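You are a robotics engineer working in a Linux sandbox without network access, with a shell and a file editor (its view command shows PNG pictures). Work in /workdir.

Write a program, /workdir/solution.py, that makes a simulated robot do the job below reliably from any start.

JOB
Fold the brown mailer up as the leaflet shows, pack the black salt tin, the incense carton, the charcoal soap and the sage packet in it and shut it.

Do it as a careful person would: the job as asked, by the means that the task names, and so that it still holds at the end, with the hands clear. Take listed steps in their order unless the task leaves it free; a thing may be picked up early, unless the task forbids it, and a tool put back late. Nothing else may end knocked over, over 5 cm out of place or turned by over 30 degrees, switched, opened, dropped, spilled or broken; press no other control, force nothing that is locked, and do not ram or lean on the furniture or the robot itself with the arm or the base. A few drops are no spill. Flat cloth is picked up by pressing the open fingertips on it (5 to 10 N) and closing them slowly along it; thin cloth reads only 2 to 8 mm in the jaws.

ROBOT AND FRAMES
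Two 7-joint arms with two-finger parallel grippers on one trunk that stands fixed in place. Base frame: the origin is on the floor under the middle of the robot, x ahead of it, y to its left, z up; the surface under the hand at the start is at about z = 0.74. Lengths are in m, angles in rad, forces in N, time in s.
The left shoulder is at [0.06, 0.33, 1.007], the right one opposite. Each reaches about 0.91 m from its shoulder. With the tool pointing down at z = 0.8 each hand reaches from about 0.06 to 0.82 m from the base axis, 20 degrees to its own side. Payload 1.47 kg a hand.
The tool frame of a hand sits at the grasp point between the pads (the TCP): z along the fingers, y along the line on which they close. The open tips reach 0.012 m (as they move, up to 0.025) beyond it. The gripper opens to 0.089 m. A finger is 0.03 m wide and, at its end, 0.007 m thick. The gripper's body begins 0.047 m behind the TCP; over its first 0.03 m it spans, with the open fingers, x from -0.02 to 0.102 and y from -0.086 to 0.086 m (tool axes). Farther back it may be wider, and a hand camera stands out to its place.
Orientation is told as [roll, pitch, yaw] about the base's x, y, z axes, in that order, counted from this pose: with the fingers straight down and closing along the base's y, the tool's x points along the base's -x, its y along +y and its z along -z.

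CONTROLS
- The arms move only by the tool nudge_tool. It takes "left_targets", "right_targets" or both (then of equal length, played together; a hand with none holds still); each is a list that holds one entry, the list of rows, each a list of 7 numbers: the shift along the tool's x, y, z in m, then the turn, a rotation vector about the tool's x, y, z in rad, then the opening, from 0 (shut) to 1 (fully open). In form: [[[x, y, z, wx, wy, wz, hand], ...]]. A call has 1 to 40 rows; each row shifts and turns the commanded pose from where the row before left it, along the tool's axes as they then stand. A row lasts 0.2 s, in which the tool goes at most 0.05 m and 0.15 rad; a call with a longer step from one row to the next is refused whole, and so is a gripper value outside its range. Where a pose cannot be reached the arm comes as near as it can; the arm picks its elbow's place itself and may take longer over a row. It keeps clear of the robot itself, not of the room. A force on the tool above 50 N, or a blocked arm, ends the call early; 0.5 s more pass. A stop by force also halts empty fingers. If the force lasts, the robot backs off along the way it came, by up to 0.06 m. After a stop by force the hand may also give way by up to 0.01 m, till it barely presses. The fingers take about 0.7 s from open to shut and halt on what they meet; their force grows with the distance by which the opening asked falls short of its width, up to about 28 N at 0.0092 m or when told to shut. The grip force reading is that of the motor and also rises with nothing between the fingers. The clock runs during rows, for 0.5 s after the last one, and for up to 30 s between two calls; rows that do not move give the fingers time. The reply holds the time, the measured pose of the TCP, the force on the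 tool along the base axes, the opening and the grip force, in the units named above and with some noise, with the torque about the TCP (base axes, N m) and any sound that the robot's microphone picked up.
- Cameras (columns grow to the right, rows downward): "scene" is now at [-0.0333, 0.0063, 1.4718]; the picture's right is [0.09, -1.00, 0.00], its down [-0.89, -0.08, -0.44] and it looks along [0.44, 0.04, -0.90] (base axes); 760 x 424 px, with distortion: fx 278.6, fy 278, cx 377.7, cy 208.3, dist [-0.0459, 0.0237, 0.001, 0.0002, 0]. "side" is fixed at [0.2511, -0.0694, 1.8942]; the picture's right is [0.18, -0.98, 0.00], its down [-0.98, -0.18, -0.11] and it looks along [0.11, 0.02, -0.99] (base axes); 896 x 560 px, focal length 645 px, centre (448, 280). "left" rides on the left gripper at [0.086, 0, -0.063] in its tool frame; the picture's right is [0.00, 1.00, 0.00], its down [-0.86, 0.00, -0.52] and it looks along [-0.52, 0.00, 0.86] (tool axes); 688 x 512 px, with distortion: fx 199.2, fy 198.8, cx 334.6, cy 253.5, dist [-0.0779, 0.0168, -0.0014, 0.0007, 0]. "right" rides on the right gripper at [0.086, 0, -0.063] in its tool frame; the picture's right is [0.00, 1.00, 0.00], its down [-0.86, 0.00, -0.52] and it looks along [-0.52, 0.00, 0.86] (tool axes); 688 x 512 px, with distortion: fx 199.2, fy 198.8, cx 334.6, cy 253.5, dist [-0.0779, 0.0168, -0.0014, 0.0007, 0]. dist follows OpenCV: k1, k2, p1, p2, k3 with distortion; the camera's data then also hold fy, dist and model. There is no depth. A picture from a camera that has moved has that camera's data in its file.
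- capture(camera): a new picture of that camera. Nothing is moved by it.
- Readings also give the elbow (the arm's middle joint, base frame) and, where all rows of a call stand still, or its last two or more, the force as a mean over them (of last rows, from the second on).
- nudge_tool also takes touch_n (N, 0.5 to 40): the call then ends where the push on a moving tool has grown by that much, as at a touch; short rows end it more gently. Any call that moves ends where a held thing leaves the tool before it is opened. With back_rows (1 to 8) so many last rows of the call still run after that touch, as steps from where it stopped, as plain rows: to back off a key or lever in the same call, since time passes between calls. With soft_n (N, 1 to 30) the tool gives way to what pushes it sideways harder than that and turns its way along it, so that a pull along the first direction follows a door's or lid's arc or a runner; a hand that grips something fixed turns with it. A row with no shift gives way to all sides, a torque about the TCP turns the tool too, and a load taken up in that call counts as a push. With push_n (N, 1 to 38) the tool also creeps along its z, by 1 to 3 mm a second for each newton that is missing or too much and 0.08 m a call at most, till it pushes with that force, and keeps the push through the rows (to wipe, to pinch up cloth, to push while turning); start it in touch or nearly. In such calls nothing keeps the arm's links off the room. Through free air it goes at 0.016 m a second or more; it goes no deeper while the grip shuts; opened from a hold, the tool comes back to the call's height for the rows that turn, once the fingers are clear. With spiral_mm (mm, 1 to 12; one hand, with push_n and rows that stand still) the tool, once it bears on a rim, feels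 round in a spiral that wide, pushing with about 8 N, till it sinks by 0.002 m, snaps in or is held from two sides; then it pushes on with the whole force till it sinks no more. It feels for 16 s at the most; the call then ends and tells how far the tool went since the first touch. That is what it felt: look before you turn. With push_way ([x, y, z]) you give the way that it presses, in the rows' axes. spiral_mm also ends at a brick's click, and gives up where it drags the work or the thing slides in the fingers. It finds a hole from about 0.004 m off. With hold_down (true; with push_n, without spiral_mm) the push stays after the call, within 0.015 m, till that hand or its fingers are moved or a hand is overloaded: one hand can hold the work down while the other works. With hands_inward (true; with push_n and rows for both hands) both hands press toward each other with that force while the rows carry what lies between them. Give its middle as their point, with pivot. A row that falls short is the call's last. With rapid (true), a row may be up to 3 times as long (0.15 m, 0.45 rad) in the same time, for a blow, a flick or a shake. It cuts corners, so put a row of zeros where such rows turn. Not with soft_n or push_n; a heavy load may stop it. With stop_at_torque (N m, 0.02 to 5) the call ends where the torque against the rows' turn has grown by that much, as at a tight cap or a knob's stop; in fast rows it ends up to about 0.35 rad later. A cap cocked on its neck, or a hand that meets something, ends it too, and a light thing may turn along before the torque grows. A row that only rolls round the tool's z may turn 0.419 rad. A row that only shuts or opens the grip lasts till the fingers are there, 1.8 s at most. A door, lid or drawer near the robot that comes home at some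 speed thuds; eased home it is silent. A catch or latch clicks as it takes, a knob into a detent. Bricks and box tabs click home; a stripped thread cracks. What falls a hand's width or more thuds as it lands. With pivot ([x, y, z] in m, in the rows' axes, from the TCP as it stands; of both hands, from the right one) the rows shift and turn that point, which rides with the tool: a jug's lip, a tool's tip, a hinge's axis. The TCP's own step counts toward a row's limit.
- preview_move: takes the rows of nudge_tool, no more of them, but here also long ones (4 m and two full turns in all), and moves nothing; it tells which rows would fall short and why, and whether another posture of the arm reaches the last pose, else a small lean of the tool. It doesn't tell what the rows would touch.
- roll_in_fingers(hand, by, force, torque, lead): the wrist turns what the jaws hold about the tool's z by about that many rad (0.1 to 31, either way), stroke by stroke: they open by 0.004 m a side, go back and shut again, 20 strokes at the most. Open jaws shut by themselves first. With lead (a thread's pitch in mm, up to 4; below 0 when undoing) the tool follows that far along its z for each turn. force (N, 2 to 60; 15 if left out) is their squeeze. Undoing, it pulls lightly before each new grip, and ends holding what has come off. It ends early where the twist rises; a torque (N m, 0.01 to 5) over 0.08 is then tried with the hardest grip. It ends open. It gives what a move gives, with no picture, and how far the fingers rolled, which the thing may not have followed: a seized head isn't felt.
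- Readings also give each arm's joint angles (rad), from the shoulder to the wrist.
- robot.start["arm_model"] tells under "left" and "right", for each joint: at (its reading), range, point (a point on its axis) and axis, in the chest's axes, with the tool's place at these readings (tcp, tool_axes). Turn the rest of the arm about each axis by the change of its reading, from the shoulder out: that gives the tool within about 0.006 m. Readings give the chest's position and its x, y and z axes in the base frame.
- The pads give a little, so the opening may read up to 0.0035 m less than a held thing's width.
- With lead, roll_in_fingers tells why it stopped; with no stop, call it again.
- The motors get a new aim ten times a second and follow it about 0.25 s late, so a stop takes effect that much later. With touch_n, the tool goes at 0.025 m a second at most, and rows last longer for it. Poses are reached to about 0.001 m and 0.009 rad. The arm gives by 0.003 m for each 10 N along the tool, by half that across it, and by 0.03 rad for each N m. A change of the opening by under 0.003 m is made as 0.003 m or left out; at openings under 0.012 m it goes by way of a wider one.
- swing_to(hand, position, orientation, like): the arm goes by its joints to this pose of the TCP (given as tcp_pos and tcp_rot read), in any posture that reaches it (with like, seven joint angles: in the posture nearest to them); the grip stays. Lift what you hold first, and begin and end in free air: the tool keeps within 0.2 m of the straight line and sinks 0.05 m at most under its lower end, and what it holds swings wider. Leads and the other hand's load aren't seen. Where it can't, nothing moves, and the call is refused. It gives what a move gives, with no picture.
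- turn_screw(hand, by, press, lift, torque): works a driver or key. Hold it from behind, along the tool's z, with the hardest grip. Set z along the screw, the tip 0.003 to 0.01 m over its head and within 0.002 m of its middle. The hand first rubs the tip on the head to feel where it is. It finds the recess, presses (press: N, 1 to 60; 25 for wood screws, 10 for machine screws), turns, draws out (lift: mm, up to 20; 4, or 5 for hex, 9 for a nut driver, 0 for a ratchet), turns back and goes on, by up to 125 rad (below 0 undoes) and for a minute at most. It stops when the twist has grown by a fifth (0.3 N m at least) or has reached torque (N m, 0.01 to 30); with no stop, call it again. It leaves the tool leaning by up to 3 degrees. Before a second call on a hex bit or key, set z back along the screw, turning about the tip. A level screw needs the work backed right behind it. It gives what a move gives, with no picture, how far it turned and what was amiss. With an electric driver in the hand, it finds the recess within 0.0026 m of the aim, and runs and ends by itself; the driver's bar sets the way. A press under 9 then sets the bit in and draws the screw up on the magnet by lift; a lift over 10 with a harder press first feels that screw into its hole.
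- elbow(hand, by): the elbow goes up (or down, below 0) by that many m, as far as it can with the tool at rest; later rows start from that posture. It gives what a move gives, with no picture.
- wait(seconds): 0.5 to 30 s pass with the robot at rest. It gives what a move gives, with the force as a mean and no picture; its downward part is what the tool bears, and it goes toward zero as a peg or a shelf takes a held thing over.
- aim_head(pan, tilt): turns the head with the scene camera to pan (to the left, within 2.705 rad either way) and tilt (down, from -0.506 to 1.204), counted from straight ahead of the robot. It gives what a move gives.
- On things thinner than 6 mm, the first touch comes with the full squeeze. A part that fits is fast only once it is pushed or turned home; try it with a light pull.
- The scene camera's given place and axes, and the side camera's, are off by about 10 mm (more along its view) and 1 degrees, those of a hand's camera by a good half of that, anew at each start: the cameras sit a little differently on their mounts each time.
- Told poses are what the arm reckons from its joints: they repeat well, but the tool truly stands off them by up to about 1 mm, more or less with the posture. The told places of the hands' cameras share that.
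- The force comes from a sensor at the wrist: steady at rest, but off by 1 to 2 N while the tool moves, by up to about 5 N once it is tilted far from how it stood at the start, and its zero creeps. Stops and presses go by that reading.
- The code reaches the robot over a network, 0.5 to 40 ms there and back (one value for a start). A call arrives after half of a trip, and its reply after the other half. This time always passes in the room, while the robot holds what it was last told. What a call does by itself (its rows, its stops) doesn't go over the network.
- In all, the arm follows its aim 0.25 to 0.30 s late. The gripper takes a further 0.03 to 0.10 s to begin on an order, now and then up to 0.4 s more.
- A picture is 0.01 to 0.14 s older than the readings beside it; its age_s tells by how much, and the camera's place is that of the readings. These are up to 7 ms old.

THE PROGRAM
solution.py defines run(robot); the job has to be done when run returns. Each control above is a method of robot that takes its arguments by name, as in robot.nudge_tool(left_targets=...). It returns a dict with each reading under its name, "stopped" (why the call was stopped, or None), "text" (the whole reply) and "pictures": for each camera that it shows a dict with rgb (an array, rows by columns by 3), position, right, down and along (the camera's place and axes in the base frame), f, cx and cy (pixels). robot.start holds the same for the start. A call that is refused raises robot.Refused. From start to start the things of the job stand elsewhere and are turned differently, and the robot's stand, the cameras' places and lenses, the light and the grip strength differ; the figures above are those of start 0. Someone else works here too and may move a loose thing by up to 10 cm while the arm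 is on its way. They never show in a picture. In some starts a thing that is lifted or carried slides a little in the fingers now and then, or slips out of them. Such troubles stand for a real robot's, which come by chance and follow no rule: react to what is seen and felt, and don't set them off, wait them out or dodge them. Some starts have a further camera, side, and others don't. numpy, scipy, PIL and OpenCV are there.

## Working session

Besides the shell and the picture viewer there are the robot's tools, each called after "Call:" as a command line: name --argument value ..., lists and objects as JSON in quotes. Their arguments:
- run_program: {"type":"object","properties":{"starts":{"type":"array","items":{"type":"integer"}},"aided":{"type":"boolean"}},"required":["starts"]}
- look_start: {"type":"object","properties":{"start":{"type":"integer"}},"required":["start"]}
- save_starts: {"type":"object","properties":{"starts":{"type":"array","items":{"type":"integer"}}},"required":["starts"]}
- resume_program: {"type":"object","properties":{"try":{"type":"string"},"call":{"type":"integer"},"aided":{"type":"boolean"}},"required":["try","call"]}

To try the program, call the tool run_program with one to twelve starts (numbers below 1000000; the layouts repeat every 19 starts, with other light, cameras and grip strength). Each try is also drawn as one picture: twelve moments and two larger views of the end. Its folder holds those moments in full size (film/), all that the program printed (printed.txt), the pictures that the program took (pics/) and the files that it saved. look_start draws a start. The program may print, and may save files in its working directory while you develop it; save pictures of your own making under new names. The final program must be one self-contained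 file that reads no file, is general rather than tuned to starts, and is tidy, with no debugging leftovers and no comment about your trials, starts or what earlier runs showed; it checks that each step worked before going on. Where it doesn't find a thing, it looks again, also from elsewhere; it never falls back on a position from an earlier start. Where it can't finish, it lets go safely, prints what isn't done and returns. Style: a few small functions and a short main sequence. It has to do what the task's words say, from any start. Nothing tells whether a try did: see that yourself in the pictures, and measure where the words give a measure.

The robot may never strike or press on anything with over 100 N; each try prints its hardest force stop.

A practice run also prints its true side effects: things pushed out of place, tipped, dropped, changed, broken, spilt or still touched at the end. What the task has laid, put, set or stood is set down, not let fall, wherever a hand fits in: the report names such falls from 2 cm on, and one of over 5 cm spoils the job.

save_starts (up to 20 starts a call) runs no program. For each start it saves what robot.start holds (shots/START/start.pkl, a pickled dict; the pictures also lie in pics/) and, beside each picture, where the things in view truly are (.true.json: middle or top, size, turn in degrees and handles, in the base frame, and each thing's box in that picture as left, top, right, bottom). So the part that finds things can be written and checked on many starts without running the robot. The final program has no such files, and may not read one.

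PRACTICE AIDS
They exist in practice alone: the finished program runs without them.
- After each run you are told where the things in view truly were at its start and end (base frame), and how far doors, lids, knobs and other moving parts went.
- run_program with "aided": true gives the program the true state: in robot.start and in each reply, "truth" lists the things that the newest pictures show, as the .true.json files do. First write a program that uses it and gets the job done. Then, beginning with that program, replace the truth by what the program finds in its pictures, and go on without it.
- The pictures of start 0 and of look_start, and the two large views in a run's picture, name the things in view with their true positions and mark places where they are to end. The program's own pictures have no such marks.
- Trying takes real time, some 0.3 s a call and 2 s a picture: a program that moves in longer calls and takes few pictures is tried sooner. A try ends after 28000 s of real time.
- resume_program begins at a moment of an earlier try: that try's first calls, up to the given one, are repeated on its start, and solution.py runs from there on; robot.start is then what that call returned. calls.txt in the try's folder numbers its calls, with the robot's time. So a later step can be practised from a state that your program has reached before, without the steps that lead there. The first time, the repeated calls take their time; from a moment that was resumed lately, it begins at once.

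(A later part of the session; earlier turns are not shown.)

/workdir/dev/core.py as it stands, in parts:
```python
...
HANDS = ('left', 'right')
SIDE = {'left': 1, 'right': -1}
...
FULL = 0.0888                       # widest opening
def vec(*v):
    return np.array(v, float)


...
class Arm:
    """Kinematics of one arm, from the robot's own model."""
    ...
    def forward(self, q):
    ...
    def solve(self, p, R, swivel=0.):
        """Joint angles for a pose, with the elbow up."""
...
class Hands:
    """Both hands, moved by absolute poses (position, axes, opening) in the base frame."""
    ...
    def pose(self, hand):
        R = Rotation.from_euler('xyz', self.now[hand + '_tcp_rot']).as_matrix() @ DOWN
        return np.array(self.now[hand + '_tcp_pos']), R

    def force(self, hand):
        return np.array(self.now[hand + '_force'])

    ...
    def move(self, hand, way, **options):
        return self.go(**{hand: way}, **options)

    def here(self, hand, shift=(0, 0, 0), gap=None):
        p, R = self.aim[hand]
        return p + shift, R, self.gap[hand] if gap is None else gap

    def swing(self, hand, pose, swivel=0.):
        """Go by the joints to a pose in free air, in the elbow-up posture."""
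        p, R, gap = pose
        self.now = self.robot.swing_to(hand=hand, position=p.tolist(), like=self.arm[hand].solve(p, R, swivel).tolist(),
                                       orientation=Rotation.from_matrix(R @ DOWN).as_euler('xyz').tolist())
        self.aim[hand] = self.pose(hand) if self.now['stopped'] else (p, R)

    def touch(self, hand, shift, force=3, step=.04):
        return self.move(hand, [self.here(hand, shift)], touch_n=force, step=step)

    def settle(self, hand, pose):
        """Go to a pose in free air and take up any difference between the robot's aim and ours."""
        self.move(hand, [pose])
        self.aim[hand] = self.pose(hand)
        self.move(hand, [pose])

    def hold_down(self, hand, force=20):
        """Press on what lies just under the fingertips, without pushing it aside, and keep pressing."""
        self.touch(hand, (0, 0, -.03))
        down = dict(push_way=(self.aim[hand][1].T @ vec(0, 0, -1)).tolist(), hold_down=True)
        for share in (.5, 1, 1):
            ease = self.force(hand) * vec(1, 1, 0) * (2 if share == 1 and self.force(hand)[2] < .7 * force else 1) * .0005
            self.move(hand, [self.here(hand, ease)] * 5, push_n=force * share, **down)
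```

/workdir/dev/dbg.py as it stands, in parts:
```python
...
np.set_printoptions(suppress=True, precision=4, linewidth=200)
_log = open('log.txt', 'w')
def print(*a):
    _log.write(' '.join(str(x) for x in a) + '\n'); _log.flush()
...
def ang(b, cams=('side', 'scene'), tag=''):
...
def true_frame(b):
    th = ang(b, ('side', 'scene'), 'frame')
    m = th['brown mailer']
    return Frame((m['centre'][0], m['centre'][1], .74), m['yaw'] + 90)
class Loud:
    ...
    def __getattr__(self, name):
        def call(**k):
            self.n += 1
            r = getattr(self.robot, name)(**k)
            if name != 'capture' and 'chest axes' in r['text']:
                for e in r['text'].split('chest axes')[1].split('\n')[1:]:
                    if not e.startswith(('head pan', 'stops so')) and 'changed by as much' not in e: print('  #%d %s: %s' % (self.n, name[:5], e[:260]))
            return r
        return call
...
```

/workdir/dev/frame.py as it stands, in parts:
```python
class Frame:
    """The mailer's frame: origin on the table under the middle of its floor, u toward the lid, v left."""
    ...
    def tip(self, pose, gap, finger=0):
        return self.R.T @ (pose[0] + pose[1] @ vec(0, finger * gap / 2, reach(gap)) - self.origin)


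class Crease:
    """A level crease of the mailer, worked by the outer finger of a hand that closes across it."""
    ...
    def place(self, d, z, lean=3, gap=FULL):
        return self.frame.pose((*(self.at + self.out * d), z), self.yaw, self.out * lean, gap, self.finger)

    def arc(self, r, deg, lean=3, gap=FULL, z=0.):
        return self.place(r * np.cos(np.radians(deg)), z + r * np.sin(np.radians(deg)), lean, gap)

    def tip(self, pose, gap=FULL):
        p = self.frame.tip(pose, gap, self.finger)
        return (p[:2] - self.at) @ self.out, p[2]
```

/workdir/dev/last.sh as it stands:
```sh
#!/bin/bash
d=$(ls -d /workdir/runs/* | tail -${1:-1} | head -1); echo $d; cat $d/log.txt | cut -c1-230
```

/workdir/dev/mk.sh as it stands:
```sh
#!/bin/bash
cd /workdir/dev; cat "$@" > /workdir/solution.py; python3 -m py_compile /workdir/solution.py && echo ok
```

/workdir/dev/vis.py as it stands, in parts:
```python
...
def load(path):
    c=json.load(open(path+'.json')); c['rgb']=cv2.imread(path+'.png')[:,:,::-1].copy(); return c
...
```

```bash
cd /workdir; cat > tmp/ik.py <<'EOF'
import pickle
exec(open('/workdir/dev/core.py').read()); exec(open('/workdir/dev/frame.py').read())
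np.set_printoptions(suppress=True,precision=2,linewidth=200)
st=pickle.load(open('/workdir/shots/0/start.pkl','rb'))
M=Frame((.389,-.002,.74),0)
for h in HANDS:
    A=Arm(st['arm_model'][h],np.array(st['chest position'])); print(h,A.range.T, A.axes[0])
for at in ((-.1,-.15,.2),(-.05,-.15,.2),(-.13,.03,.04),(.295,-.01,.0),(-.2,-.15,.2),(-.2,0,0)):
    p,R,g=M.pose(at,90,(0,0),FULL); q=A.solve(p,R); print(at,q,A.forward(q)[0]-p)
EOF
python3 tmp/ik.py; cat dev/kin.py | head -50
```

```text
left [[-3.05 -2.02 -3.05 -0.05 -3.05 -1.66 -3.05]
 [ 3.05  2.06  3.05  3.16  3.05  3.11  3.05]] [ 0.  0. -1.]
right [[-3.05 -2.02 -3.05 -0.05 -3.05 -1.66 -3.05]
 [ 3.05  2.06  3.05  3.16  3.05  3.11  3.05]] [0. 0. 1.]
(-0.1, -0.15, 0.2) [ 0.66 -0.62  0.    2.64 -0.    1.13  2.23] [-0. -0. -0.]
(-0.05, -0.15, 0.2) [ 0.57 -0.46  0.    2.53 -0.    1.08  2.14] [-0. -0. -0.]
(-0.13, 0.03, 0.04) [ 1.06  0.13  0.    2.47 -0.    0.55  2.63] [-0. -0. -0.]
(0.295, -0.01, 0.0) [0.47 1.11 0.   0.95 0.   1.08 2.04] [-0. -0.  0.]
(-0.2, -0.15, 0.2) [ 0.94 -0.94  0.    2.8  -0.    1.28  2.51] [-0. -0. -0.]
(-0.2, 0, 0) [ 1.2   0.11  0.    2.68 -0.    0.36  2.77] [-0. -0. -0.]
import numpy as np, pickle
from scipy.spatial.transform import Rotation as Rot
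np.set_printoptions(suppress=True, precision=3, linewidth=200)
def rod(a, t):
    K = np.array([[0,-a[2],a[1]],[a[2],0,-a[0]],[-a[1],a[0],0]])
    return np.eye(3) + np.sin(t)*K + (1-np.cos(t))*K@K
class Arm:
    def __init__(s, m, chest=(0,0,1.007)):
        s.at=np.array(m['at']); s.pt=np.array(m['point'])+chest; s.ax=np.array(m['axis']); s.ax/=np.linalg.norm(s.ax,axis=1)[:,None]
        s.tcp=np.array(m['tcp'])+chest; s.R=Rot.from_matrix(np.array(m['tool_axes']).T).as_matrix(); s.rng=np.array(m['range'])
    def fk(s,q):
        R=np.eye(3); t=np.zeros(3); P=[];Z=[]
        for i in range(7):
            P.append(R@s.pt[i]+t); Z.append(R@s.ax[i])
            Q=rod(s.ax[i],q[i]-s.at[i]); t=t+R@(s.pt[i]-Q@s.pt[i]); R=R@Q
        p=R@s.tcp+t; P=np.array(P); Z=np.array(Z)
        return p,R@s.R,np.vstack([np.cross(Z,p-P).T,Z.T]),P
    def step(s,q,p,R,W=None,it=3):
        W=np.ones(7) if W is None else W
        for _ in range(it):
            a,B,J,_=s.fk(q); e=np.r_[p-a,Rot.from_matrix(R@B.T).as_rotvec()]
            JW=J*W; q=q+JW.T@np.linalg.solve(JW@J.T+1e-6*np.eye(6),e)
        return q
def arms(k=17):
    m=pickle.load(open(f'/workdir/shots/{k}/start.pkl','rb'))['arm_model']
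    return {h:Arm(m[h]) for h in m}
```

```bash
cd /workdir; python3 - <<'EOF'
s=open('/workdir/dev/dbg.py').read()
s=s.replace('''            if name != 'capture' and 'chest axes' in r['text']:
''','''            if name != 'capture' and 'chest axes' in r['text']:
                _joints.write(json.dumps({'n': self.n, 'call': name, **{k: v for k, v in r.items() if k.startswith(('left', 'right', 'time'))}}) + '\\n'); _joints.flush()
''').replace("_log = open","_joints = open('joints.txt', 'w')\n_log = open")
open('/workdir/dev/dbg.py','w').write(s)
EOF
cat > dev/jl.py <<'EOF'
import sys,glob,json
d=sorted(glob.glob('/workdir/runs/*'))[-1]; h=sys.argv[1]; step=int(sys.argv[2]) if len(sys.argv)>2 else 1
last=None
for l in open(d+'/joints.txt'):
    r=json.loads(l); q=r[h+'_joint angles']
    if last is None or max(abs(a-b) for a,b in zip(q,last))>.1*step:
        print(r['n'],r['call'][:5],r['time'],r[h+'_tcp_pos'],[round(a,2) for a in q],r[h+'_elbow']); last=q
EOF
cat > dev/e12.py <<'EOF'
def run(robot):
    b = Hands(Loud(robot)); M = Frame((.389, -.002, .74), 0)
    b.swing('left', M.pose((0, .2, .2), -90, (0, 10), FULL))
    b.swing('right', M.pose((-.1, -.15, .2), 90, (0, 0), FULL))
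    c = Crease(M, (-.0563, -.05), (-1, 0), 90)
    b.move('right', [c.place(.07, .05, 6, .04)])
    b.move('right', [c.place(.07, .05, 30)])
    b.move('right', [c.place(-.04, .05, 10)])
    b.move('right', [M.pose((.2, -.1, .11), 90, (0, 0), .04)])
    b.now = b.robot.elbow(hand='right', by=.3); print(b.now['text'])
EOF
dev/mk.sh core.py dbg.py frame.py fold.py e12.py
```

```text
ok
```

Call:
run_program --starts '[0]' --aided true

```text
start 0: the program ran to its end; ended at 19 s after 7 calls; force stops 0; side effects: order box leaflet is still touched; picture: runs/024_start0/film.png
truly, at the start (base frame, m): brown mailer middle [0.389, -0.002, 0.741], turned -90.0 degrees; black salt tin middle [0.355, 0.302, 0.749], turned -117.0 degrees; brown mailer inside top [0.393, -0.002, 0.743], turned -90.0 degrees; incense carton middle [0.323, 0.426, 0.749], turned -26.0 degrees; charcoal soap middle [0.357, -0.302, 0.749], turned -95.0 degrees; sage packet middle [0.313, -0.397, 0.749], turned 138.0 degrees; leaflet middle [0.595, -0.393, 0.873], turned -77.0 degrees; brown mailer right lid wing middle [0.563, -0.107, 0.741], turned to 0.0 degrees (shut 90.0, open 0.0); brown mailer right back ear middle [0.475, -0.117, 0.741], turned to 0.0 degrees (shut 90.0, open 0.0); brown mailer right inner wall middle [0.389, -0.196, 0.741], turned to 0.0 degrees (shut 90.0, open 0.0); brown mailer right wall top middle [0.389, -0.162, 0.741], turned to 0.0 degrees (shut 90.0, open 0.0); brown mailer left inner wall middle [0.389, 0.192, 0.741], turned to 0.0 degrees (shut 90.0, open 0.0); brown mailer left wall top middle [0.389, 0.158, 0.741], turned to 0.0 degrees (shut 90.0, open 0.0); brown mailer left outer wall middle [0.389, 0.123, 0.741], turned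 to -0.0 degrees (shut 90.0, open 0.0); brown mailer right outer wall middle [0.389, -0.127, 0.741], turned to -0.0 degrees (shut 90.0, open 0.0); brown mailer left back ear middle [0.475, 0.113, 0.741], turned to 0.0 degrees (shut 90.0, open 0.0)
truly, at the end (base frame, m): brown mailer middle [0.389, -0.002, 0.741], turned -90.0 degrees; black salt tin middle [0.355, 0.302, 0.749], turned -117.0 degrees; brown mailer inside top [0.393, -0.002, 0.743], turned -90.0 degrees; incense carton middle [0.323, 0.426, 0.749], turned -26.0 degrees; charcoal soap middle [0.357, -0.302, 0.749], turned -95.0 degrees; sage packet middle [0.313, -0.397, 0.749], turned 138.0 degrees; brown mailer right lid wing middle [0.563, -0.107, 0.741], turned to 0.0 degrees (shut 90.0, open 0.0); brown mailer lid middle [0.563, -0.002, 0.741], turned to -0.0 degrees (shut 90.0, open 0.0); brown mailer right back ear middle [0.475, -0.117, 0.741], turned to 0.0 degrees (shut 90.0, open 0.0); brown mailer tuck flap middle [0.646, -0.002, 0.741], turned to -0.0 degrees (shut 90.0, open 0.0); brown mailer back wall middle [0.477, -0.002, 0.741], turned to -0.0 degrees (shut 90.0, open 0.0); brown mailer left inner wall middle [0.389, 0.192, 0.741], turned to 0.0 degrees (shut 90.0, open 0.0); brown mailer left wall top middle [0.389, 0.158, 0.741], turned to 0.0 degrees (shut 90.0, open 0.0); brown mailer left outer wall middle [0.389, 0.123, 0.741], turned to -0.0 degrees (shut 90.0, open 0.0); brown mailer right outer wall middle [0.389, -0.127, 0.741], turned to -0.0 degrees (shut 90.0, open 0.0); brown mailer left back ear middle [0.475, 0.113, 0.741], turned to 0.0 degrees (shut 90.0, open 0.0)
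truly, parts that move: brown mailer right lid wing turns from 90 (shut) to 0 (open) degrees: 0 at the start, 0 to 0 on the way, 0 at the end; brown mailer right back ear turns from 90 (shut) to 0 (open) degrees: 0 at the start, 0 to 0 on the way, 0 at the end; brown mailer right inner wall turns from 90 (shut) to 0 (open) degrees: 0 at the start, 0 to 0 on the way, 0 at the end; brown mailer right wall top turns from 90 (shut) to 0 (open) degrees: 0 at the start, 0 to 0 on the way, 0 at the end; brown mailer left inner wall turns from 90 (shut) to 0 (open) degrees: 0 at the start, 0 to 0 on the way, 0 at the end; brown mailer left wall top turns from 90 (shut) to 0 (open) degrees: 0 at the start, 0 to 0 on the way, 0 at the end; brown mailer left outer wall turns from 90 (shut) to 0 (open) degrees: -0 at the start, -0 to -0 on the way, -0 at the end; brown mailer right outer wall turns from 90 (shut) to 0 (open) degrees: -0 at the start, -0 to -0 on the way, -0 at the end
```

```bash
cd /workdir; dev/last.sh | tail -5; python3 dev/jl.py right;  python3 dev/jl.py left
```

```text
right_elbow: [0.207, -0.2329, 1.2469]
right hand out of reach, approached as far as the arm can: row 1
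chest position: [-0.0001, -0.0, 1.007]
chest axes: [[1.0, 0.0, 0.0], [0.0, 1.0, 0.0], [0.0, 0.0, 1.0]]
head pan, tilt: [0.093, 1.112]
1 swing 5.7 [0.553, -0.2318, 0.9782] [-1.06, 0.59, 1.54, 1.85, -0.62, 1.32, -2.5] [0.186, -0.4491, 1.2488]
2 swing 11.7 [0.289, -0.1519, 0.9523] [0.61, -0.63, 0.05, 2.64, 0.03, 1.13, 2.21] [-0.048, -0.402, 1.2751]
3 nudge 13.3 [0.2799, -0.0517, 0.8159] [0.6, -0.14, 0.34, 2.7, -0.08, 0.51, 2.58] [0.058, -0.31, 1.3041]
4 nudge 14.7 [0.2953, -0.0526, 0.8225] [-0.09, -0.4, 1.16, 2.83, -0.41, 0.24, 3.05] [-0.0301, -0.2738, 1.285]
5 nudge 16.3 [0.414, -0.0523, 0.8101] [-1.46, -0.24, 2.19, 2.43, 0.17, 0.45, 2.17] [0.0919, -0.2269, 1.284]
6 nudge 17.9 [0.5886, -0.1015, 0.874] [-2.1, -0.58, 2.37, 1.7, 0.45, 1.05, 1.69] [0.1891, -0.1831, 1.2319]
7 elbow 19.1 [0.5889, -0.1015, 0.8739] [-2.47, -0.46, 2.83, 1.72, 0.17, 0.98, 1.87] [0.207, -0.2329, 1.2469]
1 swing 5.7 [0.3893, 0.1999, 0.9519] [0.26, -0.41, 0.02, 2.51, 0.21, 1.01, 1.75] [-0.008, 0.347, 1.2961]
```

```bash
cd /workdir
cat > dev/fold.py <<'EOF'


OUT = {'left': -90, 'right': 90}    # yaw at which a hand closes along u with its camera outward
OTHER = {'left': 'right', 'right': 'left'}


def rise(b, hand, to):
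    """Straight up till the TCP is at this height."""
    b.move(hand, [b.here(hand, (0, 0, max(.001, to - b.pose(hand)[0][2])))])
    b.aim[hand] = b.pose(hand)


def home(b, hand, M, yaw=None, over=.12):
    """Take a hand up and out to its own side, and set its posture afresh."""
    rise(b, hand, M.origin[2] + over)
    p, R, gap = M.pose((-.03, SIDE[hand] * .26, .2), OUT[hand] if yaw is None else yaw, (0, 0), b.gap[hand])
    b.move(hand, [(p, b.aim[hand][1], gap)])
    b.swing(hand, (p, R, gap))


def hold(b, hand, M, u, v, lean=(0, 0), gap=0., force=28, over=.05):
    at = lambda z: M.pose((u, v, z), OUT[hand], lean, gap)
    b.move(hand, [at(over)])
    b.settle(hand, at(.025))
    b.move(hand, [at(.012)])
    b.hold_down(hand, force)


def pry(b, hand, c, length, top, push, gap=.04):
    """Press a pad on the edge of a flat flap and lift it by friction; True if it held."""
    lean = np.degrees(.0042 / gap)
    b.move(hand, [c.place(length + .01, .04, lean, gap)])
    b.settle(hand, c.place(length + .01, .008, lean, gap))
    b.touch(hand, (0, 0, -.02))
    z = c.tip(b.pose(hand), gap)[1]
    out, r, dz = c.frame.R @ np.r_[c.out, 0], length, 0
    for _ in range(8):
        b.move(hand, [c.place(r, z + dz, lean, gap)] * 3, step=.004)
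        F, h = b.force(hand), c.tip(b.pose(hand), gap)[1] - z
        print('load', F, np.array(c.tip(b.pose(hand), gap)))
        if abs(push - F @ out) < .15 * push and h < .0004:
            break
        r -= np.clip(push - F @ out, -5, 5) * .0007
        dz -= h if h > .0002 else -.0003 * max(0, F[2] - 1)
    for t in np.linspace(0, top, 7)[1:]:
        b.move(hand, [c.arc(r, t, lean, gap, z + dz)] * 3, step=.004)
        along = out * np.cos(np.radians(t)) + vec(0, 0, np.sin(np.radians(t)))
        N = b.force(hand) @ along
        ang(b, (hand,), 't %.1f N %.1f F %s' % (t, N, b.force(hand)))
        if N < .25 * push:
            break
        r -= np.clip(push - N, -2, 2) * .0007
    b.move(hand, [c.arc(r + .002, t * .6, lean, gap, z + dz), c.arc(length + .012, t / 3, lean, gap, z)], step=.005)
    ang(b, (hand,), 'free')
    return N >= .25 * push


def sweep(c, table, first, last, gap=FULL, z=.001):
    """Poses along a table of (angle, radius, lean) about a crease."""
    a, r, lean = np.array(table).T
    return [c.arc(np.interp(t, a, r), t, np.interp(t, a, lean), gap, z) for t in np.linspace(first, last, int(abs(last - first) / 5) + 1)]


def front_wall(b, M):
    hold(b, 'right', M, .018, -.045, (20, 0)); st(b, 'right'); M = true_frame(b)
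    pry(b, 'left', Crease(M, (-.0563, -.03), (-1, 0), -90), .0632, 40, 9); st(b, 'left')
    M = true_frame(b)
    c = Crease(M, (-.0563, .068), (-1, 0), -90)
    b.move('left', [c.place(.08, .02, 12)]); b.settle('left', c.place(.075, .004, 12))
    table = [(0, .057, 12), (20, .054, 12), (45, .048, 12), (70, .045, 12), (160, .045, 12)]
    b.move('left', sweep(c, table, 0, 0, z=.003), step=.005)
    b.move('left', sweep(c, table, 0, 146, z=.003) + sweep(c, table, 146, 146, z=.003) * 15, step=.01); st(b, 'left'); ang(b, ('right', 'left'), 'top')
    b.move('left', sweep(c, table, 146, 65, z=.003), step=.01); ang(b, ('right', 'left'), 'free')
    home(b, 'left', M)


def back_wall(b, M):
    rise(b, 'right', .79)
    hold(b, 'right', M, .15, -.005, (-15, 0)); st(b, 'right'); M = true_frame(b)
    b.move('left', [M.pose((.27, .13, .08), -90, (0, 0), .04)])
    pry(b, 'left', Crease(M, (.229, .025), (1, 0), -90), .056, 32, 9); st(b, 'left')
    rise(b, 'right', .79)
    b.move('right', [M.pose((.09, -.02, .04), 90, (0, 0), .05), M.pose((.02, -.12, .04), 90, (0, -8), .05)])
    hold(b, 'right', M, 0, -.19, (0, -8), .05, over=.04); M = true_frame(b)
    c = Crease(M, (.0563, 0), (1, 0), -90)
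    b.move('left', [c.place(.24, .03, 6)]); b.settle('left', c.place(.24, .002, 6))
    table = [(0, .224, 6), (10, .222, 8), (30, .218, 15), (50, .213, 15), (80, .201, 12), (110, .199, 5), (180, .199, 5)]
    b.move('left', sweep(c, table, 0, 0), step=.005)
    b.move('left', sweep(c, table, 0, 149) + sweep(c, table, 149, 149) * 25, step=.02); ang(b, ('right', 'left', 'side'), 'top')
    b.move('left', sweep(c, table, 149, 72), step=.02); ang(b, ('right', 'left', 'side'), 'free')
    home(b, 'left', M, over=.28)
EOF
cat > dev/e11.py <<'EOF'
def run(robot):
    b = Hands(Loud(robot)); M = Frame((.389, -.002, .74), 0)
    for h in HANDS: b.swing(h, M.pose((-.03, SIDE[h] * .26, .2), OUT[h], (0, 0), FULL))
    M = true_frame(b)
    front_wall(b, M)
    back_wall(b, true_frame(b))
    print('calls', b.robot.n)
EOF
dev/mk.sh core.py dbg.py frame.py fold.py e11.py
```

```text
ok
```

Call:
run_program --starts '[0]' --aided true

```text
start 0: the program ran to its end; ended at 142 s after 115 calls; force stops 0; side effects: order box right inner is still touched; picture: runs/025_start0/film.png
truly, at the start (base frame, m): brown mailer middle [0.389, -0.002, 0.741], turned -90.0 degrees; black salt tin middle [0.355, 0.302, 0.749], turned -117.0 degrees; brown mailer inside top [0.393, -0.002, 0.743], turned -90.0 degrees; incense carton middle [0.323, 0.426, 0.749], turned -26.0 degrees; charcoal soap middle [0.357, -0.302, 0.749], turned -95.0 degrees; sage packet middle [0.313, -0.397, 0.749], turned 138.0 degrees; leaflet middle [0.595, -0.393, 0.873], turned -77.0 degrees; brown mailer right lid wing middle [0.563, -0.107, 0.741], turned to 0.0 degrees (shut 90.0, open 0.0); brown mailer right back ear middle [0.475, -0.117, 0.741], turned to 0.0 degrees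 (shut 90.0, open 0.0); brown mailer right inner wall middle [0.389, -0.196, 0.741], turned to 0.0 degrees (shut 90.0, open 0.0); brown mailer right wall top middle [0.389, -0.162, 0.741], turned to 0.0 degrees (shut 90.0, open 0.0); brown mailer left inner wall middle [0.389, 0.192, 0.741], turned to 0.0 degrees (shut 90.0, open 0.0); brown mailer left wall top middle [0.389, 0.158, 0.741], turned to 0.0 degrees (shut 90.0, open 0.0); brown mailer left outer wall middle [0.389, 0.123, 0.741], turned to -0.0 degrees (shut 90.0, open 0.0); brown mailer right outer wall middle [0.389, -0.127, 0.741], turned to -0.0 degrees (shut 90.0, open 0.0); brown mailer left back ear middle [0.475, 0.113, 0.741], turned to 0.0 degrees (shut 90.0, open 0.0)
truly, at the end (base frame, m): brown mailer middle [0.387, -0.004, 0.742], turned -90.0 degrees; black salt tin middle [0.355, 0.302, 0.749], turned -117.0 degrees; brown mailer inside top [0.391, -0.004, 0.743], turned -90.0 degrees; incense carton middle [0.323, 0.426, 0.749], turned -26.0 degrees; charcoal soap middle [0.357, -0.302, 0.749], turned -95.0 degrees; sage packet middle [0.313, -0.397, 0.749], turned 138.0 degrees; brown mailer right inner wall middle [0.387, -0.198, 0.741], turned to 0.2 degrees (shut 90.0, open 0.0); brown mailer right wall top middle [0.387, -0.163, 0.741], turned to -0.2 degrees (shut 90.0, open 0.0); brown mailer right outer wall middle [0.387, -0.129, 0.742], turned to 0.0 degrees (shut 90.0, open 0.0); brown mailer right front ear middle [0.325, -0.119, 0.771], turned to -1.1 degrees (shut 90.0, open 0.0); brown mailer right back ear middle [0.451, -0.119, 0.771], turned to -1.3 degrees (shut 90.0, open 0.0); brown mailer right lid wing middle [0.464, -0.109, 0.858], turned to 0.1 degrees (shut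 90.0, open 0.0); brown mailer front wall middle [0.325, -0.004, 0.772], turned to 79.5 degrees (shut 90.0, open 0.0); brown mailer back wall middle [0.451, -0.004, 0.772], turned to 77.3 degrees (shut 90.0, open 0.0); brown mailer left lid wing middle [0.464, 0.102, 0.858], turned to 0.1 degrees (shut 90.0, open 0.0); brown mailer left inner wall middle [0.387, 0.191, 0.742], turned to -0.0 degrees (shut 90.0, open 0.0)
truly, parts that move: brown mailer right lid wing turns from 90 (shut) to 0 (open) degrees: 0 at the start, 0 to 0.1 on the way, 0.1 at the end; brown mailer right back ear turns from 90 (shut) to 0 (open) degrees: 0 at the start, -2.5 to 0 on the way, -1.3 at the end; brown mailer right inner wall turns from 90 (shut) to 0 (open) degrees: 0 at the start, 0 to 0.2 on the way, 0.2 at the end; brown mailer right wall top turns from 90 (shut) to 0 (open) degrees: 0 at the start, -0.2 to 0 on the way, -0.2 at the end; brown mailer left inner wall turns from 90 (shut) to 0 (open) degrees: 0 at the start, 0 to 0 on the way, -0 at the end; brown mailer left wall top turns from 90 (shut) to 0 (open) degrees: 0 at the start, 0 to 0 on the way, -0 at the end; brown mailer left outer wall turns from 90 (shut) to 0 (open) degrees: -0 at the start, -0 to -0 on the way, 0 at the end; brown mailer right outer wall turns from 90 (shut) to 0 (open) degrees: -0 at the start, -0 to -0 on the way, 0 at the end
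```

```bash
cd /workdir; dev/last.sh; python3 dev/jl.py left 4; python3 dev/jl.py right 4
```

```text
/workdir/runs/025_start0
frame M [0.389, -0.002, 0.741] -90.0 0 
 r [ 0.4158 -0.0476  0.766 ] err [0. 0. 0.] F [-1.3, 0.4, 28.7] op 0.0 ely -0.2479 j7 2.058
frame M [0.389, -0.002, 0.741] -90.0 0 
load [-1.8  0.   0.4] [0.0634 0.001 ]
load [-6.3  2.3  4.7] [0.0625 0.0005]
load [-7.8  0.1  2.7] [0.0623 0.0006]
t 6.7 N 7.2 F [-7.4 -1.5 -0.9] M [0.389, -0.002, 0.741] -90.0 0 fw=5.3
t 13.3 N 8.9 F [-9.4  0.2 -0.9] M [0.389, -0.002, 0.741] -90.0 0 fw=10.5
t 20.0 N 7.7 F [-8.7  0.  -1.3] M [0.389, -0.001, 0.741] -90.0 0 fw=15.8
t 26.7 N 9.4 F [-10.5   0.3   0.1] M [0.39, -0.001, 0.741] -90.0 0 fw=21.9
t 33.3 N 9.6 F [-10.7   0.2   1.2] M [0.39, -0.001, 0.741] -90.0 0 fw=28.1
t 40.0 N 10.5 F [-10.8   1.7   3.4] M [0.39, -0.001, 0.741] -90.0 0 fw=34.8
free M [0.39, -0.001, 0.741] -90.0 0 fw=13.6
 l [ 0.2766 -0.0326  0.7831] err [-0.3 -0.6 -0.7] F [-0.1, -0.8, 0.3] op 0.0396 ely 0.258 j7 2.958
frame M [0.39, -0.001, 0.741] -90.0 0 fw=13.6
 l [0.4108 0.0659 0.7922] err [-1.1 -1.1  3. ] F [-3.8, 0.5, 6.9] op 0.0892 ely 0.2849 j7 2.646
top M [0.391, -0.001, 0.741] -91.0 0 fw=140 lfe=-10.5 rfe=-10.5
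free M [0.391, -0.001, 0.741] -91.0 0 fw=79.6 lfe=-1.1 rfe=-1.1
frame M [0.391, -0.001, 0.741] -91.0 0 fw=79.6 rfe=-1.1
  SHORT right [ 0.4103 -0.0518  0.7742] [ -5.5  -4.2 -15.5] [0.424, 0.445, 0.171, 2.035, 0.148, 0.97, 2.063] None
 r [ 0.5352 -0.0077  0.7662] err [0. 0. 0.] F [0.2, 0.6, 27.1] op 0.0 ely -0.2081 j7 2.519
frame M [0.391, -0.001, 0.742] -91.0 0 fw=79.5
load [ 1.3 -0.4  0.9] [0.0565 0.0004]
load [ 6.5 -1.4  0.3] [0.0556 0.0018]
load [ 7.8 -1.5  0.7] [0.0554 0.0013]
load [ 9.2 -1.8  0.5] [0.0552 0.0005]
t 5.3 N 9.4 F [ 9.4 -1.7  0. ] M [0.391, -0.001, 0.742] -90.0 0 fw=79.5 tf=5.3
t 10.7 N 8.6 F [ 8.9 -2.  -1.1] M [0.391, -0.002, 0.742] -90.0 0 fw=79.5 tf=9.2
t 16.0 N 8.1 F [ 8.8 -1.1 -1.3] M [0.39, -0.002, 0.742] -90.0 0 fw=79.5 tf=13
t 21.3 N 9.0 F [ 9.8 -1.5 -0.3] M [0.39, -0.002, 0.742] -90.0 0 fw=79.5 tf=18.1
t 26.7 N 8.2 F [ 9.2 -1.   0. ] M [0.39, -0.002, 0.742] -90.0 0 fw=79.5 tf=23
t 32.0 N 8.7 F [ 9.5 -1.7  1.2] M [0.39, -0.002, 0.742] -90.0 0 fw=79.5 tf=28.4
free M [0.39, -0.002, 0.742] -90.0 0 fw=79.5 tf=10.9
 l [0.6699 0.0196 0.7783] err [ 0.1  0.5 -0.5] F [0.4, 0.1, 0.6] op 0.0396 ely 0.2079 j7 2.012
  SHORT right [ 0.5281 -0.0141  0.7682] [ -7.1  -6.4 -21.7] [0.696, 0.506, -0.084, 2.054, -0.305, 0.384, 2.489] None
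frame M [0.388, -0.004, 0.742] -90.0 0 fw=79.6 rfe=-1.1 tf=10.9
top M [0.387, -0.004, 0.742] -90.0 0 bw=136.2 fw=79.5 l=16.6 rbe=-2.5 rfe=-1.1 tf=13.2
free M [0.387, -0.004, 0.742] -90.0 0 bw=77.3 fw=79.6 l=6.1 rbe=-1.3 rfe=-1.1 tf=11.3
calls 115
1 swing 5.8 [0.3587, 0.258, 0.9517] [0.25, -0.56, -0.01, 2.59, -0.01, 1.1, 1.81] [-0.046, 0.357, 1.2841]
15 nudge 26.4 [0.2764, -0.0312, 0.8059] [0.44, 0.13, 0.61, 2.46, -0.31, 0.55, 2.88] [0.119, 0.269, 1.2921]
49 nudge 64.2 [0.3548, 0.067, 0.8601] [0.36, -0.18, 0.42, 2.61, -0.14, 0.55, 2.47] [0.0468, 0.3123, 1.3041]
50 nudge 66.8 [0.3609, 0.2585, 0.9524] [0.26, -0.73, 0.01, 2.76, -0.06, 0.91, 1.87] [-0.0909, 0.3688, 1.2601]
65 nudge 81.9 [0.6633, 0.1237, 0.8459] [0.29, 0.69, 0.05, 1.42, -0.04, 1.03, 1.9] [0.276, 0.2621, 1.2011]
66 nudge 83.1 [0.6698, 0.0189, 0.81] [0.43, 1.07, 0.07, 0.85, -0.02, 1.32, 2.02] [0.315, 0.2101, 1.1031]
104 nudge 128.4 [0.2304, -0.0038, 0.858] [0.73, -0.12, 0.33, 2.5, 0.16, 0.81, 2.52] [0.059, 0.3081, 1.3041]
109 nudge 137.0 [0.4666, -0.0029, 0.9555] [0.51, 0.35, 0.14, 1.61, 0.09, 1.37, 2.19] [0.1859, 0.2511, 1.265]
114 nudge 141.0 [0.3588, 0.2549, 0.9531] [0.28, -0.35, -0.06, 2.4, 0.03, 1.31, 1.78] [0.011, 0.3471, 1.2999]
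1 swing 5.8 [0.553, -0.2319, 0.9782] [-1.06, 0.59, 1.54, 1.85, -0.62, 1.32, -2.5] [0.186, -0.4491, 1.2488]
2 swing 11.3 [0.3588, -0.2622, 0.9517] [0.24, -0.55, -0.02, 2.59, -0.01, 1.11, 1.8] [-0.0459, -0.3569, 1.2841]
5 nudge 14.2 [0.416, -0.048, 0.8133] [0.41, 0.38, 0.18, 2.0, 0.14, 1.06, 2.08] [0.1989, -0.2581, 1.26]
55 nudge 70.4 [0.5343, -0.0073, 0.8142] [0.68, 0.43, -0.05, 2.01, -0.29, 0.51, 2.46] [0.1939, -0.2259, 1.252]
89 nudge 104.6 [0.4089, -0.1238, 0.8028] [0.37, 0.06, 0.13, 2.54, 0.25, 0.49, 1.88] [0.1219, -0.2992, 1.296]
```

```bash
cd /workdir; python3 - <<'EOF'
s=open('/workdir/dev/fold.py').read()
s=s.replace('''    b.move(hand, [b.here(hand, (0, 0, max(.001, to - b.pose(hand)[0][2])))])
    b.aim[hand] = b.pose(hand)
''','''    for _ in range(3):
        lack = to - b.pose(hand)[0][2]
        if lack > .005:
            b.move(hand, [b.here(hand, (0, 0, lack))])
            b.aim[hand] = b.pose(hand)
''')
s+='''

def ear_way(M, hand, end, first, last):
    """Poses of a shut hand that goes round the upright crease of an ear; end is 1 at the back, -1 at the front."""
    way, s = [], SIDE[hand]
    for t in np.linspace(first, last, int(abs(last - first) / 8) + 2):
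        r, a = np.interp(t, (-40, 0, 60, 180), (.05, .04, .04, .04)), np.radians(t)
        lean = (np.interp(t, (10, 60), (0, -18)), s * np.interp(t, (45, 110), (38, 10))) if end > 0 else (0, 0)
        way.append(M.pose((end * (.063 - r * np.sin(a)), s * (.0898 + r * np.cos(a)), .02), OUT[hand], lean))
    return way


def ears(b, hand, M):
    for end in (1, -1):
        p, R, g = ear_way(M, hand, end, -40, 0)[0]
        out = M.R @ vec(0, SIDE[hand] * .045 * (end > 0), .06)
        b.move(hand, [(p + out + vec(0, 0, .03), R, g)])
        b.settle(hand, (p + out, R, g))
        last = -40
        for t in (0, 60, 100, 115, 125, 135):
            way = ear_way(M, hand, end, last, t); last = t
            b.move(hand, way + way[-1:] * 10, step=.01); st(b, hand); ang(b, ('left', 'right', 'side'), t)
            if t > 110:
                last = 35
                b.move(hand, ear_way(M, hand, end, t, last), step=.01); ang(b, ('left', 'right', 'side'), 'free')
        b.move(hand, [b.here(hand, M.R @ vec(-.01 * (end > 0), SIDE[hand] * .05, .07))])
'''
open('/workdir/dev/fold.py','w').write(s)
EOF
cat > dev/e12.py <<'EOF'
def run(robot):
    b = Hands(Loud(robot)); M = true_frame(b)
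    ears(b, 'left', M)
    home(b, 'left', M)
EOF
dev/mk.sh core.py dbg.py frame.py fold.py e12.py
```

```text
ok
```

Call:
resume_program --try "025_start0" --call 115 --aided true

```text
start 0: the program ran to its end; ended at 232 s after 85 calls; force stops 0; side effects: order box right inner is still touched; picture: runs/026_start0/film.png
truly, at the start (base frame, m): brown mailer middle [0.389, -0.002, 0.741], turned -90.0 degrees; black salt tin middle [0.355, 0.302, 0.749], turned -117.0 degrees; brown mailer inside top [0.393, -0.002, 0.743], turned -90.0 degrees; incense carton middle [0.323, 0.426, 0.749], turned -26.0 degrees; charcoal soap middle [0.357, -0.302, 0.749], turned -95.0 degrees; sage packet middle [0.313, -0.397, 0.749], turned 138.0 degrees; leaflet middle [0.595, -0.393, 0.873], turned -77.0 degrees; brown mailer right lid wing middle [0.563, -0.107, 0.741], turned to 0.0 degrees (shut 90.0, open 0.0); brown mailer right back ear middle [0.475, -0.117, 0.741], turned to 0.0 degrees (shut 90.0, open 0.0); brown mailer right inner wall middle [0.389, -0.196, 0.741], turned to 0.0 degrees (shut 90.0, open 0.0); brown mailer right wall top middle [0.389, -0.162, 0.741], turned to 0.0 degrees (shut 90.0, open 0.0); brown mailer left inner wall middle [0.389, 0.192, 0.741], turned to 0.0 degrees (shut 90.0, open 0.0); brown mailer left wall top middle [0.389, 0.158, 0.741], turned to 0.0 degrees (shut 90.0, open 0.0); brown mailer left outer wall middle [0.389, 0.123, 0.741], turned to -0.0 degrees (shut 90.0, open 0.0); brown mailer right outer wall middle [0.389, -0.127, 0.741], turned to -0.0 degrees (shut 90.0, open 0.0); brown mailer left back ear middle [0.475, 0.113, 0.741], turned to 0.0 degrees (shut 90.0, open 0.0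)
truly, at the end (base frame, m): brown mailer middle [0.391, -0.004, 0.742], turned -91.0 degrees; black salt tin middle [0.355, 0.302, 0.749], turned -117.0 degrees; brown mailer inside top [0.395, -0.004, 0.743], turned -91.0 degrees; incense carton middle [0.323, 0.426, 0.749], turned -26.0 degrees; charcoal soap middle [0.357, -0.302, 0.749], turned -95.0 degrees; sage packet middle [0.313, -0.397, 0.749], turned 138.0 degrees; brown mailer right inner wall middle [0.388, -0.198, 0.741], turned to 0.2 degrees (shut 90.0, open 0.0); brown mailer right wall top middle [0.389, -0.164, 0.741], turned to -0.2 degrees (shut 90.0, open 0.0); brown mailer right outer wall middle [0.389, -0.129, 0.742], turned to -0.0 degrees (shut 90.0, open 0.0); brown mailer right front ear middle [0.322, -0.118, 0.77], turned to -1.1 degrees (shut 90.0, open 0.0); brown mailer right back ear middle [0.458, -0.12, 0.769], turned to -1.2 degrees (shut 90.0, open 0.0); brown mailer right lid wing middle [0.487, -0.111, 0.852], turned to 0.1 degrees (shut 90.0, open 0.0); brown mailer front wall middle [0.324, -0.003, 0.771], turned to 70.1 degrees (shut 90.0, open 0.0); brown mailer back wall middle [0.46, -0.005, 0.771], turned to 66.9 degrees (shut 90.0, open 0.0); brown mailer lid middle [0.489, -0.005, 0.852], turned to 5.8 degrees (shut 90.0, open 0.0); brown mailer left lid wing middle [0.491, 0.1, 0.852], turned to 0.1 degrees (shut 90.0, open 0.0)
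truly, parts that move: brown mailer right lid wing turns from 90 (shut) to 0 (open) degrees: 0 at the start, 0 to 0.1 on the way, 0.1 at the end; brown mailer right back ear turns from 90 (shut) to 0 (open) degrees: 0 at the start, -2.5 to 0 on the way, -1.2 at the end; brown mailer right inner wall turns from 90 (shut) to 0 (open) degrees: 0 at the start, 0 to 0.2 on the way, 0.2 at the end; brown mailer right wall top turns from 90 (shut) to 0 (open) degrees: 0 at the start, -0.2 to 0 on the way, -0.2 at the end; brown mailer left inner wall turns from 90 (shut) to 0 (open) degrees: 0 at the start, 0 to 0.3 on the way, 0.3 at the end; brown mailer left wall top turns from 90 (shut) to 0 (open) degrees: 0 at the start, 0 to 0.4 on the way, 0.4 at the end; brown mailer left outer wall turns from 90 (shut) to 0 (open) degrees: -0 at the start, -0.3 to -0 on the way, 0 at the end; brown mailer right outer wall turns from 90 (shut) to 0 (open) degrees: -0 at the start, -0 to 0.1 on the way, -0 at the end
```

```bash
cd /workdir; dev/last.sh; python3 dev/jl.py left 4
```

```text
/workdir/runs/026_start0
frame M [0.387, -0.004, 0.742] -90.0 0 bw=77.3 fw=79.5 rbe=-1.3 rfe=-1.1
 l [0.4497 0.141  0.7787] err [-0.3  0.2 -0.5] F [1.2, 0.3, 0.2] op 0.0 ely 0.2869 j7 0.738
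0 M [0.387, -0.004, 0.742] -90.0 0 bw=84.2 fw=79.6 lbe=15.3 rbe=-1.3 rfe=-1.1
 l [0.4075 0.1186 0.7793] err [-0.7  0.3 -0.3] F [-0.1, 0.6, 0.6] op 0.0 ely 0.286 j7 0.171
60 M [0.386, -0.004, 0.742] -90.0 0 bw=91.1 fw=79.6 lbe=80.5 lfe=-1.1 rbe=-1.3
 l [0.4022 0.0854 0.7818] err [-1.   0.6 -0.6] F [-0.4, 0.6, 0.6] op 0.0 ely 0.2581 j7 1.065
100 M [0.386, -0.004, 0.742] -90.0 0 bw=77.9 fw=79.6 lbe=124.8 lfe=-1.1 rbe=-1.3 rfe=-1.1
 l [0.4056 0.0735 0.7823] err [-0.7  0.4 -0.5] F [-0.3, 0.1, 0.5] op 0.0 ely 0.2369 j7 1.676
115 M [0.387, -0.004, 0.742] -90.0 0 bw=73.4 fw=79.6 lbe=138.2 lfe=-1.1 rbe=-1.3 rfe=-1.1
free M [0.387, -0.004, 0.742] -90.0 0 bw=70.1 fw=79.6 lbe=78.4 rbe=-1.3 rfe=-1.1
 l [0.4089 0.0675 0.7826] err [-0.8  0.5 -0.2] F [-0.5, 0.5, 0.4] op 0.0 ely 0.2751 j7 0.325
125 M [0.387, -0.004, 0.742] -90.0 0 bw=67.3 fw=79.6 lbe=144.3 lfe=-1.1 rbe=-1.3 rfe=-1.1
free M [0.387, -0.004, 0.742] -90.0 0 bw=67 fw=79.6 lbe=83.5 rbe=-1.3 rfe=-1.1
 l [0.4129 0.0622 0.7829] err [-1.3  0.5  0.1] F [-0.9, -0.2, 0.5] op 0.0 ely 0.2831 j7 0.353
135 M [0.387, -0.004, 0.742] -90.0 0 bw=66.9 fw=79.6 lbe=150.6 lfe=-1.1 rbe=-1.3 rfe=-1.1
free M [0.387, -0.004, 0.742] -90.0 0 bw=67 fw=79.6 lbe=87.8 lfe=-1.1 rbe=-1.3 rfe=-1.1
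 l [0.3248 0.1258 0.7846] err [0.8 0.  0.2] F [-1.5, 1.4, 0.5] op 0.0 ely 0.2909 j7 2.115
0 M [0.387, -0.004, 0.742] -90.0 0 bw=67 fw=90 lbe=87.8 lfe=17.2 rbe=-1.3 rfe=-1.1
 l [0.3591 0.1061 0.7852] err [0.5 0.3 0.8] F [0.1, 1.5, 0.6] op 0.0 ely 0.305 j7 2.306
60 M [0.391, -0.004, 0.742] -91.0 0 bw=67 fw=91.7 lbe=87.8 lfe=84.1 liw=0.3 low=-0.3 lwt=0.4 rbe=-1.3 rfe=-1.1
 l [0.3647 0.0791 0.7851] err [1.3 0.2 0.7] F [0.9, 0.2, 2.1] op 0.0 ely 0.305 j7 2.44
100 M [0.391, -0.004, 0.742] -91.0 0 bw=67 fw=88.9 lbe=87.8 lfe=137.1 lwt=0.4 rbe=-1.3 rfe=-1.1
 l [0.3616 0.069  0.7853] err [1.3 0.1 0.9] F [0.5, 0.7, 0.1] op 0.0 ely 0.304 j7 2.478
115 M [0.391, -0.004, 0.742] -91.0 0 bw=67 fw=77.6 lbe=87.8 lfe=145.7 lwt=0.4 rbe=-1.3 rfe=-1.1
free M [0.391, -0.004, 0.742] -91.0 0 bw=67 fw=75 lbe=87.8 lfe=83.2 liw=0.3 lwt=0.4 rbe=-1.3 rfe=-1.1
 l [0.3582 0.0627 0.7852] err [ 1.4 -0.2  0.8] F [0.6, 0.2, 0.7] op 0.0 ely 0.3017 j7 2.494
125 M [0.391, -0.004, 0.742] -91.0 0 bw=67 fw=73.4 lbe=87.8 lfe=152.3 lwt=0.4 rbe=-1.3 rfe=-1.1
free M [0.391, -0.004, 0.742] -91.0 0 bw=67 fw=73.2 lbe=87.8 lfe=88.5 liw=0.3 lwt=0.4 rbe=-1.3 rfe=-1.1
 l [0.3536 0.0578 0.7848] err [1.3 0.3 0.4] F [0.7, 0.0, 0.3] op 0.0 ely 0.3029 j7 2.532
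135 M [0.391, -0.004, 0.742] -91.0 0 bw=67 fw=70.2 lbe=87.8 lfe=159.4 lwt=0.4 rbe=-1.3 rfe=-1.1
free M [0.391, -0.004, 0.742] -91.0 0 bw=67 fw=70.1 lbe=87.8 lfe=93.2 liw=0.3 lwt=0.4 rbe=-1.2 rfe=-1.1
3 nudge 143.9 [0.4827, 0.1848, 0.8694] [0.4, 0.08, -0.33, 2.34, 0.92, 0.92, 0.99] [0.1351, 0.317, 1.295]
10 nudge 156.1 [0.4075, 0.1186, 0.7793] [0.59, 0.11, -0.07, 2.6, 1.99, 0.34, 0.17] [0.1318, 0.286, 1.2921]
14 nudge 160.2 [0.4022, 0.0854, 0.7818] [0.75, 0.17, 0.08, 2.59, 1.32, -0.07, 1.06] [0.1309, 0.2581, 1.2868]
18 nudge 163.7 [0.4056, 0.0735, 0.7823] [1.32, 0.2, -0.52, 2.63, 0.72, -0.01, 1.68] [0.1101, 0.2369, 1.2849]
22 nudge 167.2 [0.423, 0.134, 0.7788] [0.46, 0.16, -0.13, 2.57, 1.57, 0.58, 0.46] [0.15, 0.293, 1.2881]
26 nudge 172.8 [0.4089, 0.0675, 0.7826] [0.11, 0.43, 0.82, 2.29, 1.94, -0.46, 0.33] [0.2111, 0.2751, 1.2581]
30 nudge 176.1 [0.4225, 0.1343, 0.7777] [0.18, 0.16, 0.15, 2.57, 1.55, 0.54, 0.46] [0.154, 0.3052, 1.2881]
34 nudge 181.8 [0.4129, 0.0622, 0.7829] [0.03, 0.49, 0.91, 2.27, 1.89, -0.51, 0.35] [0.224, 0.2831, 1.251]
38 nudge 185.2 [0.4226, 0.1339, 0.7788] [0.14, 0.16, 0.18, 2.57, 1.54, 0.54, 0.47] [0.1549, 0.306, 1.2881]
43 nudge 188.6 [0.2911, 0.1245, 0.8743] [0.04, -0.53, 0.7, 2.71, 0.43, 0.9, 1.96] [-0.054, 0.2999, 1.2801]
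46 nudge 195.2 [0.3248, 0.1258, 0.7846] [-0.2, -0.09, 0.89, 2.73, 0.15, 0.47, 2.12] [0.074, 0.2909, 1.3019]
58 nudge 207.0 [0.3616, 0.069, 0.7853] [-0.14, 0.18, 0.83, 2.5, -0.27, 0.53, 2.48] [0.151, 0.304, 1.289]
82 nudge 228.7 [0.3471, 0.1678, 0.8548] [-0.18, -0.38, 0.72, 2.69, 0.36, 0.77, 1.81] [-0.0049, 0.2829, 1.2941]
84 nudge 230.8 [0.356, 0.256, 0.9641] [-0.23, -0.63, 0.41, 2.57, 0.26, 1.18, 1.57] [-0.0662, 0.2783, 1.2721]
85 swing 232.1 [0.357, 0.2565, 0.964] [0.24, -0.57, 0.0, 2.57, 0.0, 1.14, 1.81] [-0.0509, 0.357, 1.2821]
```

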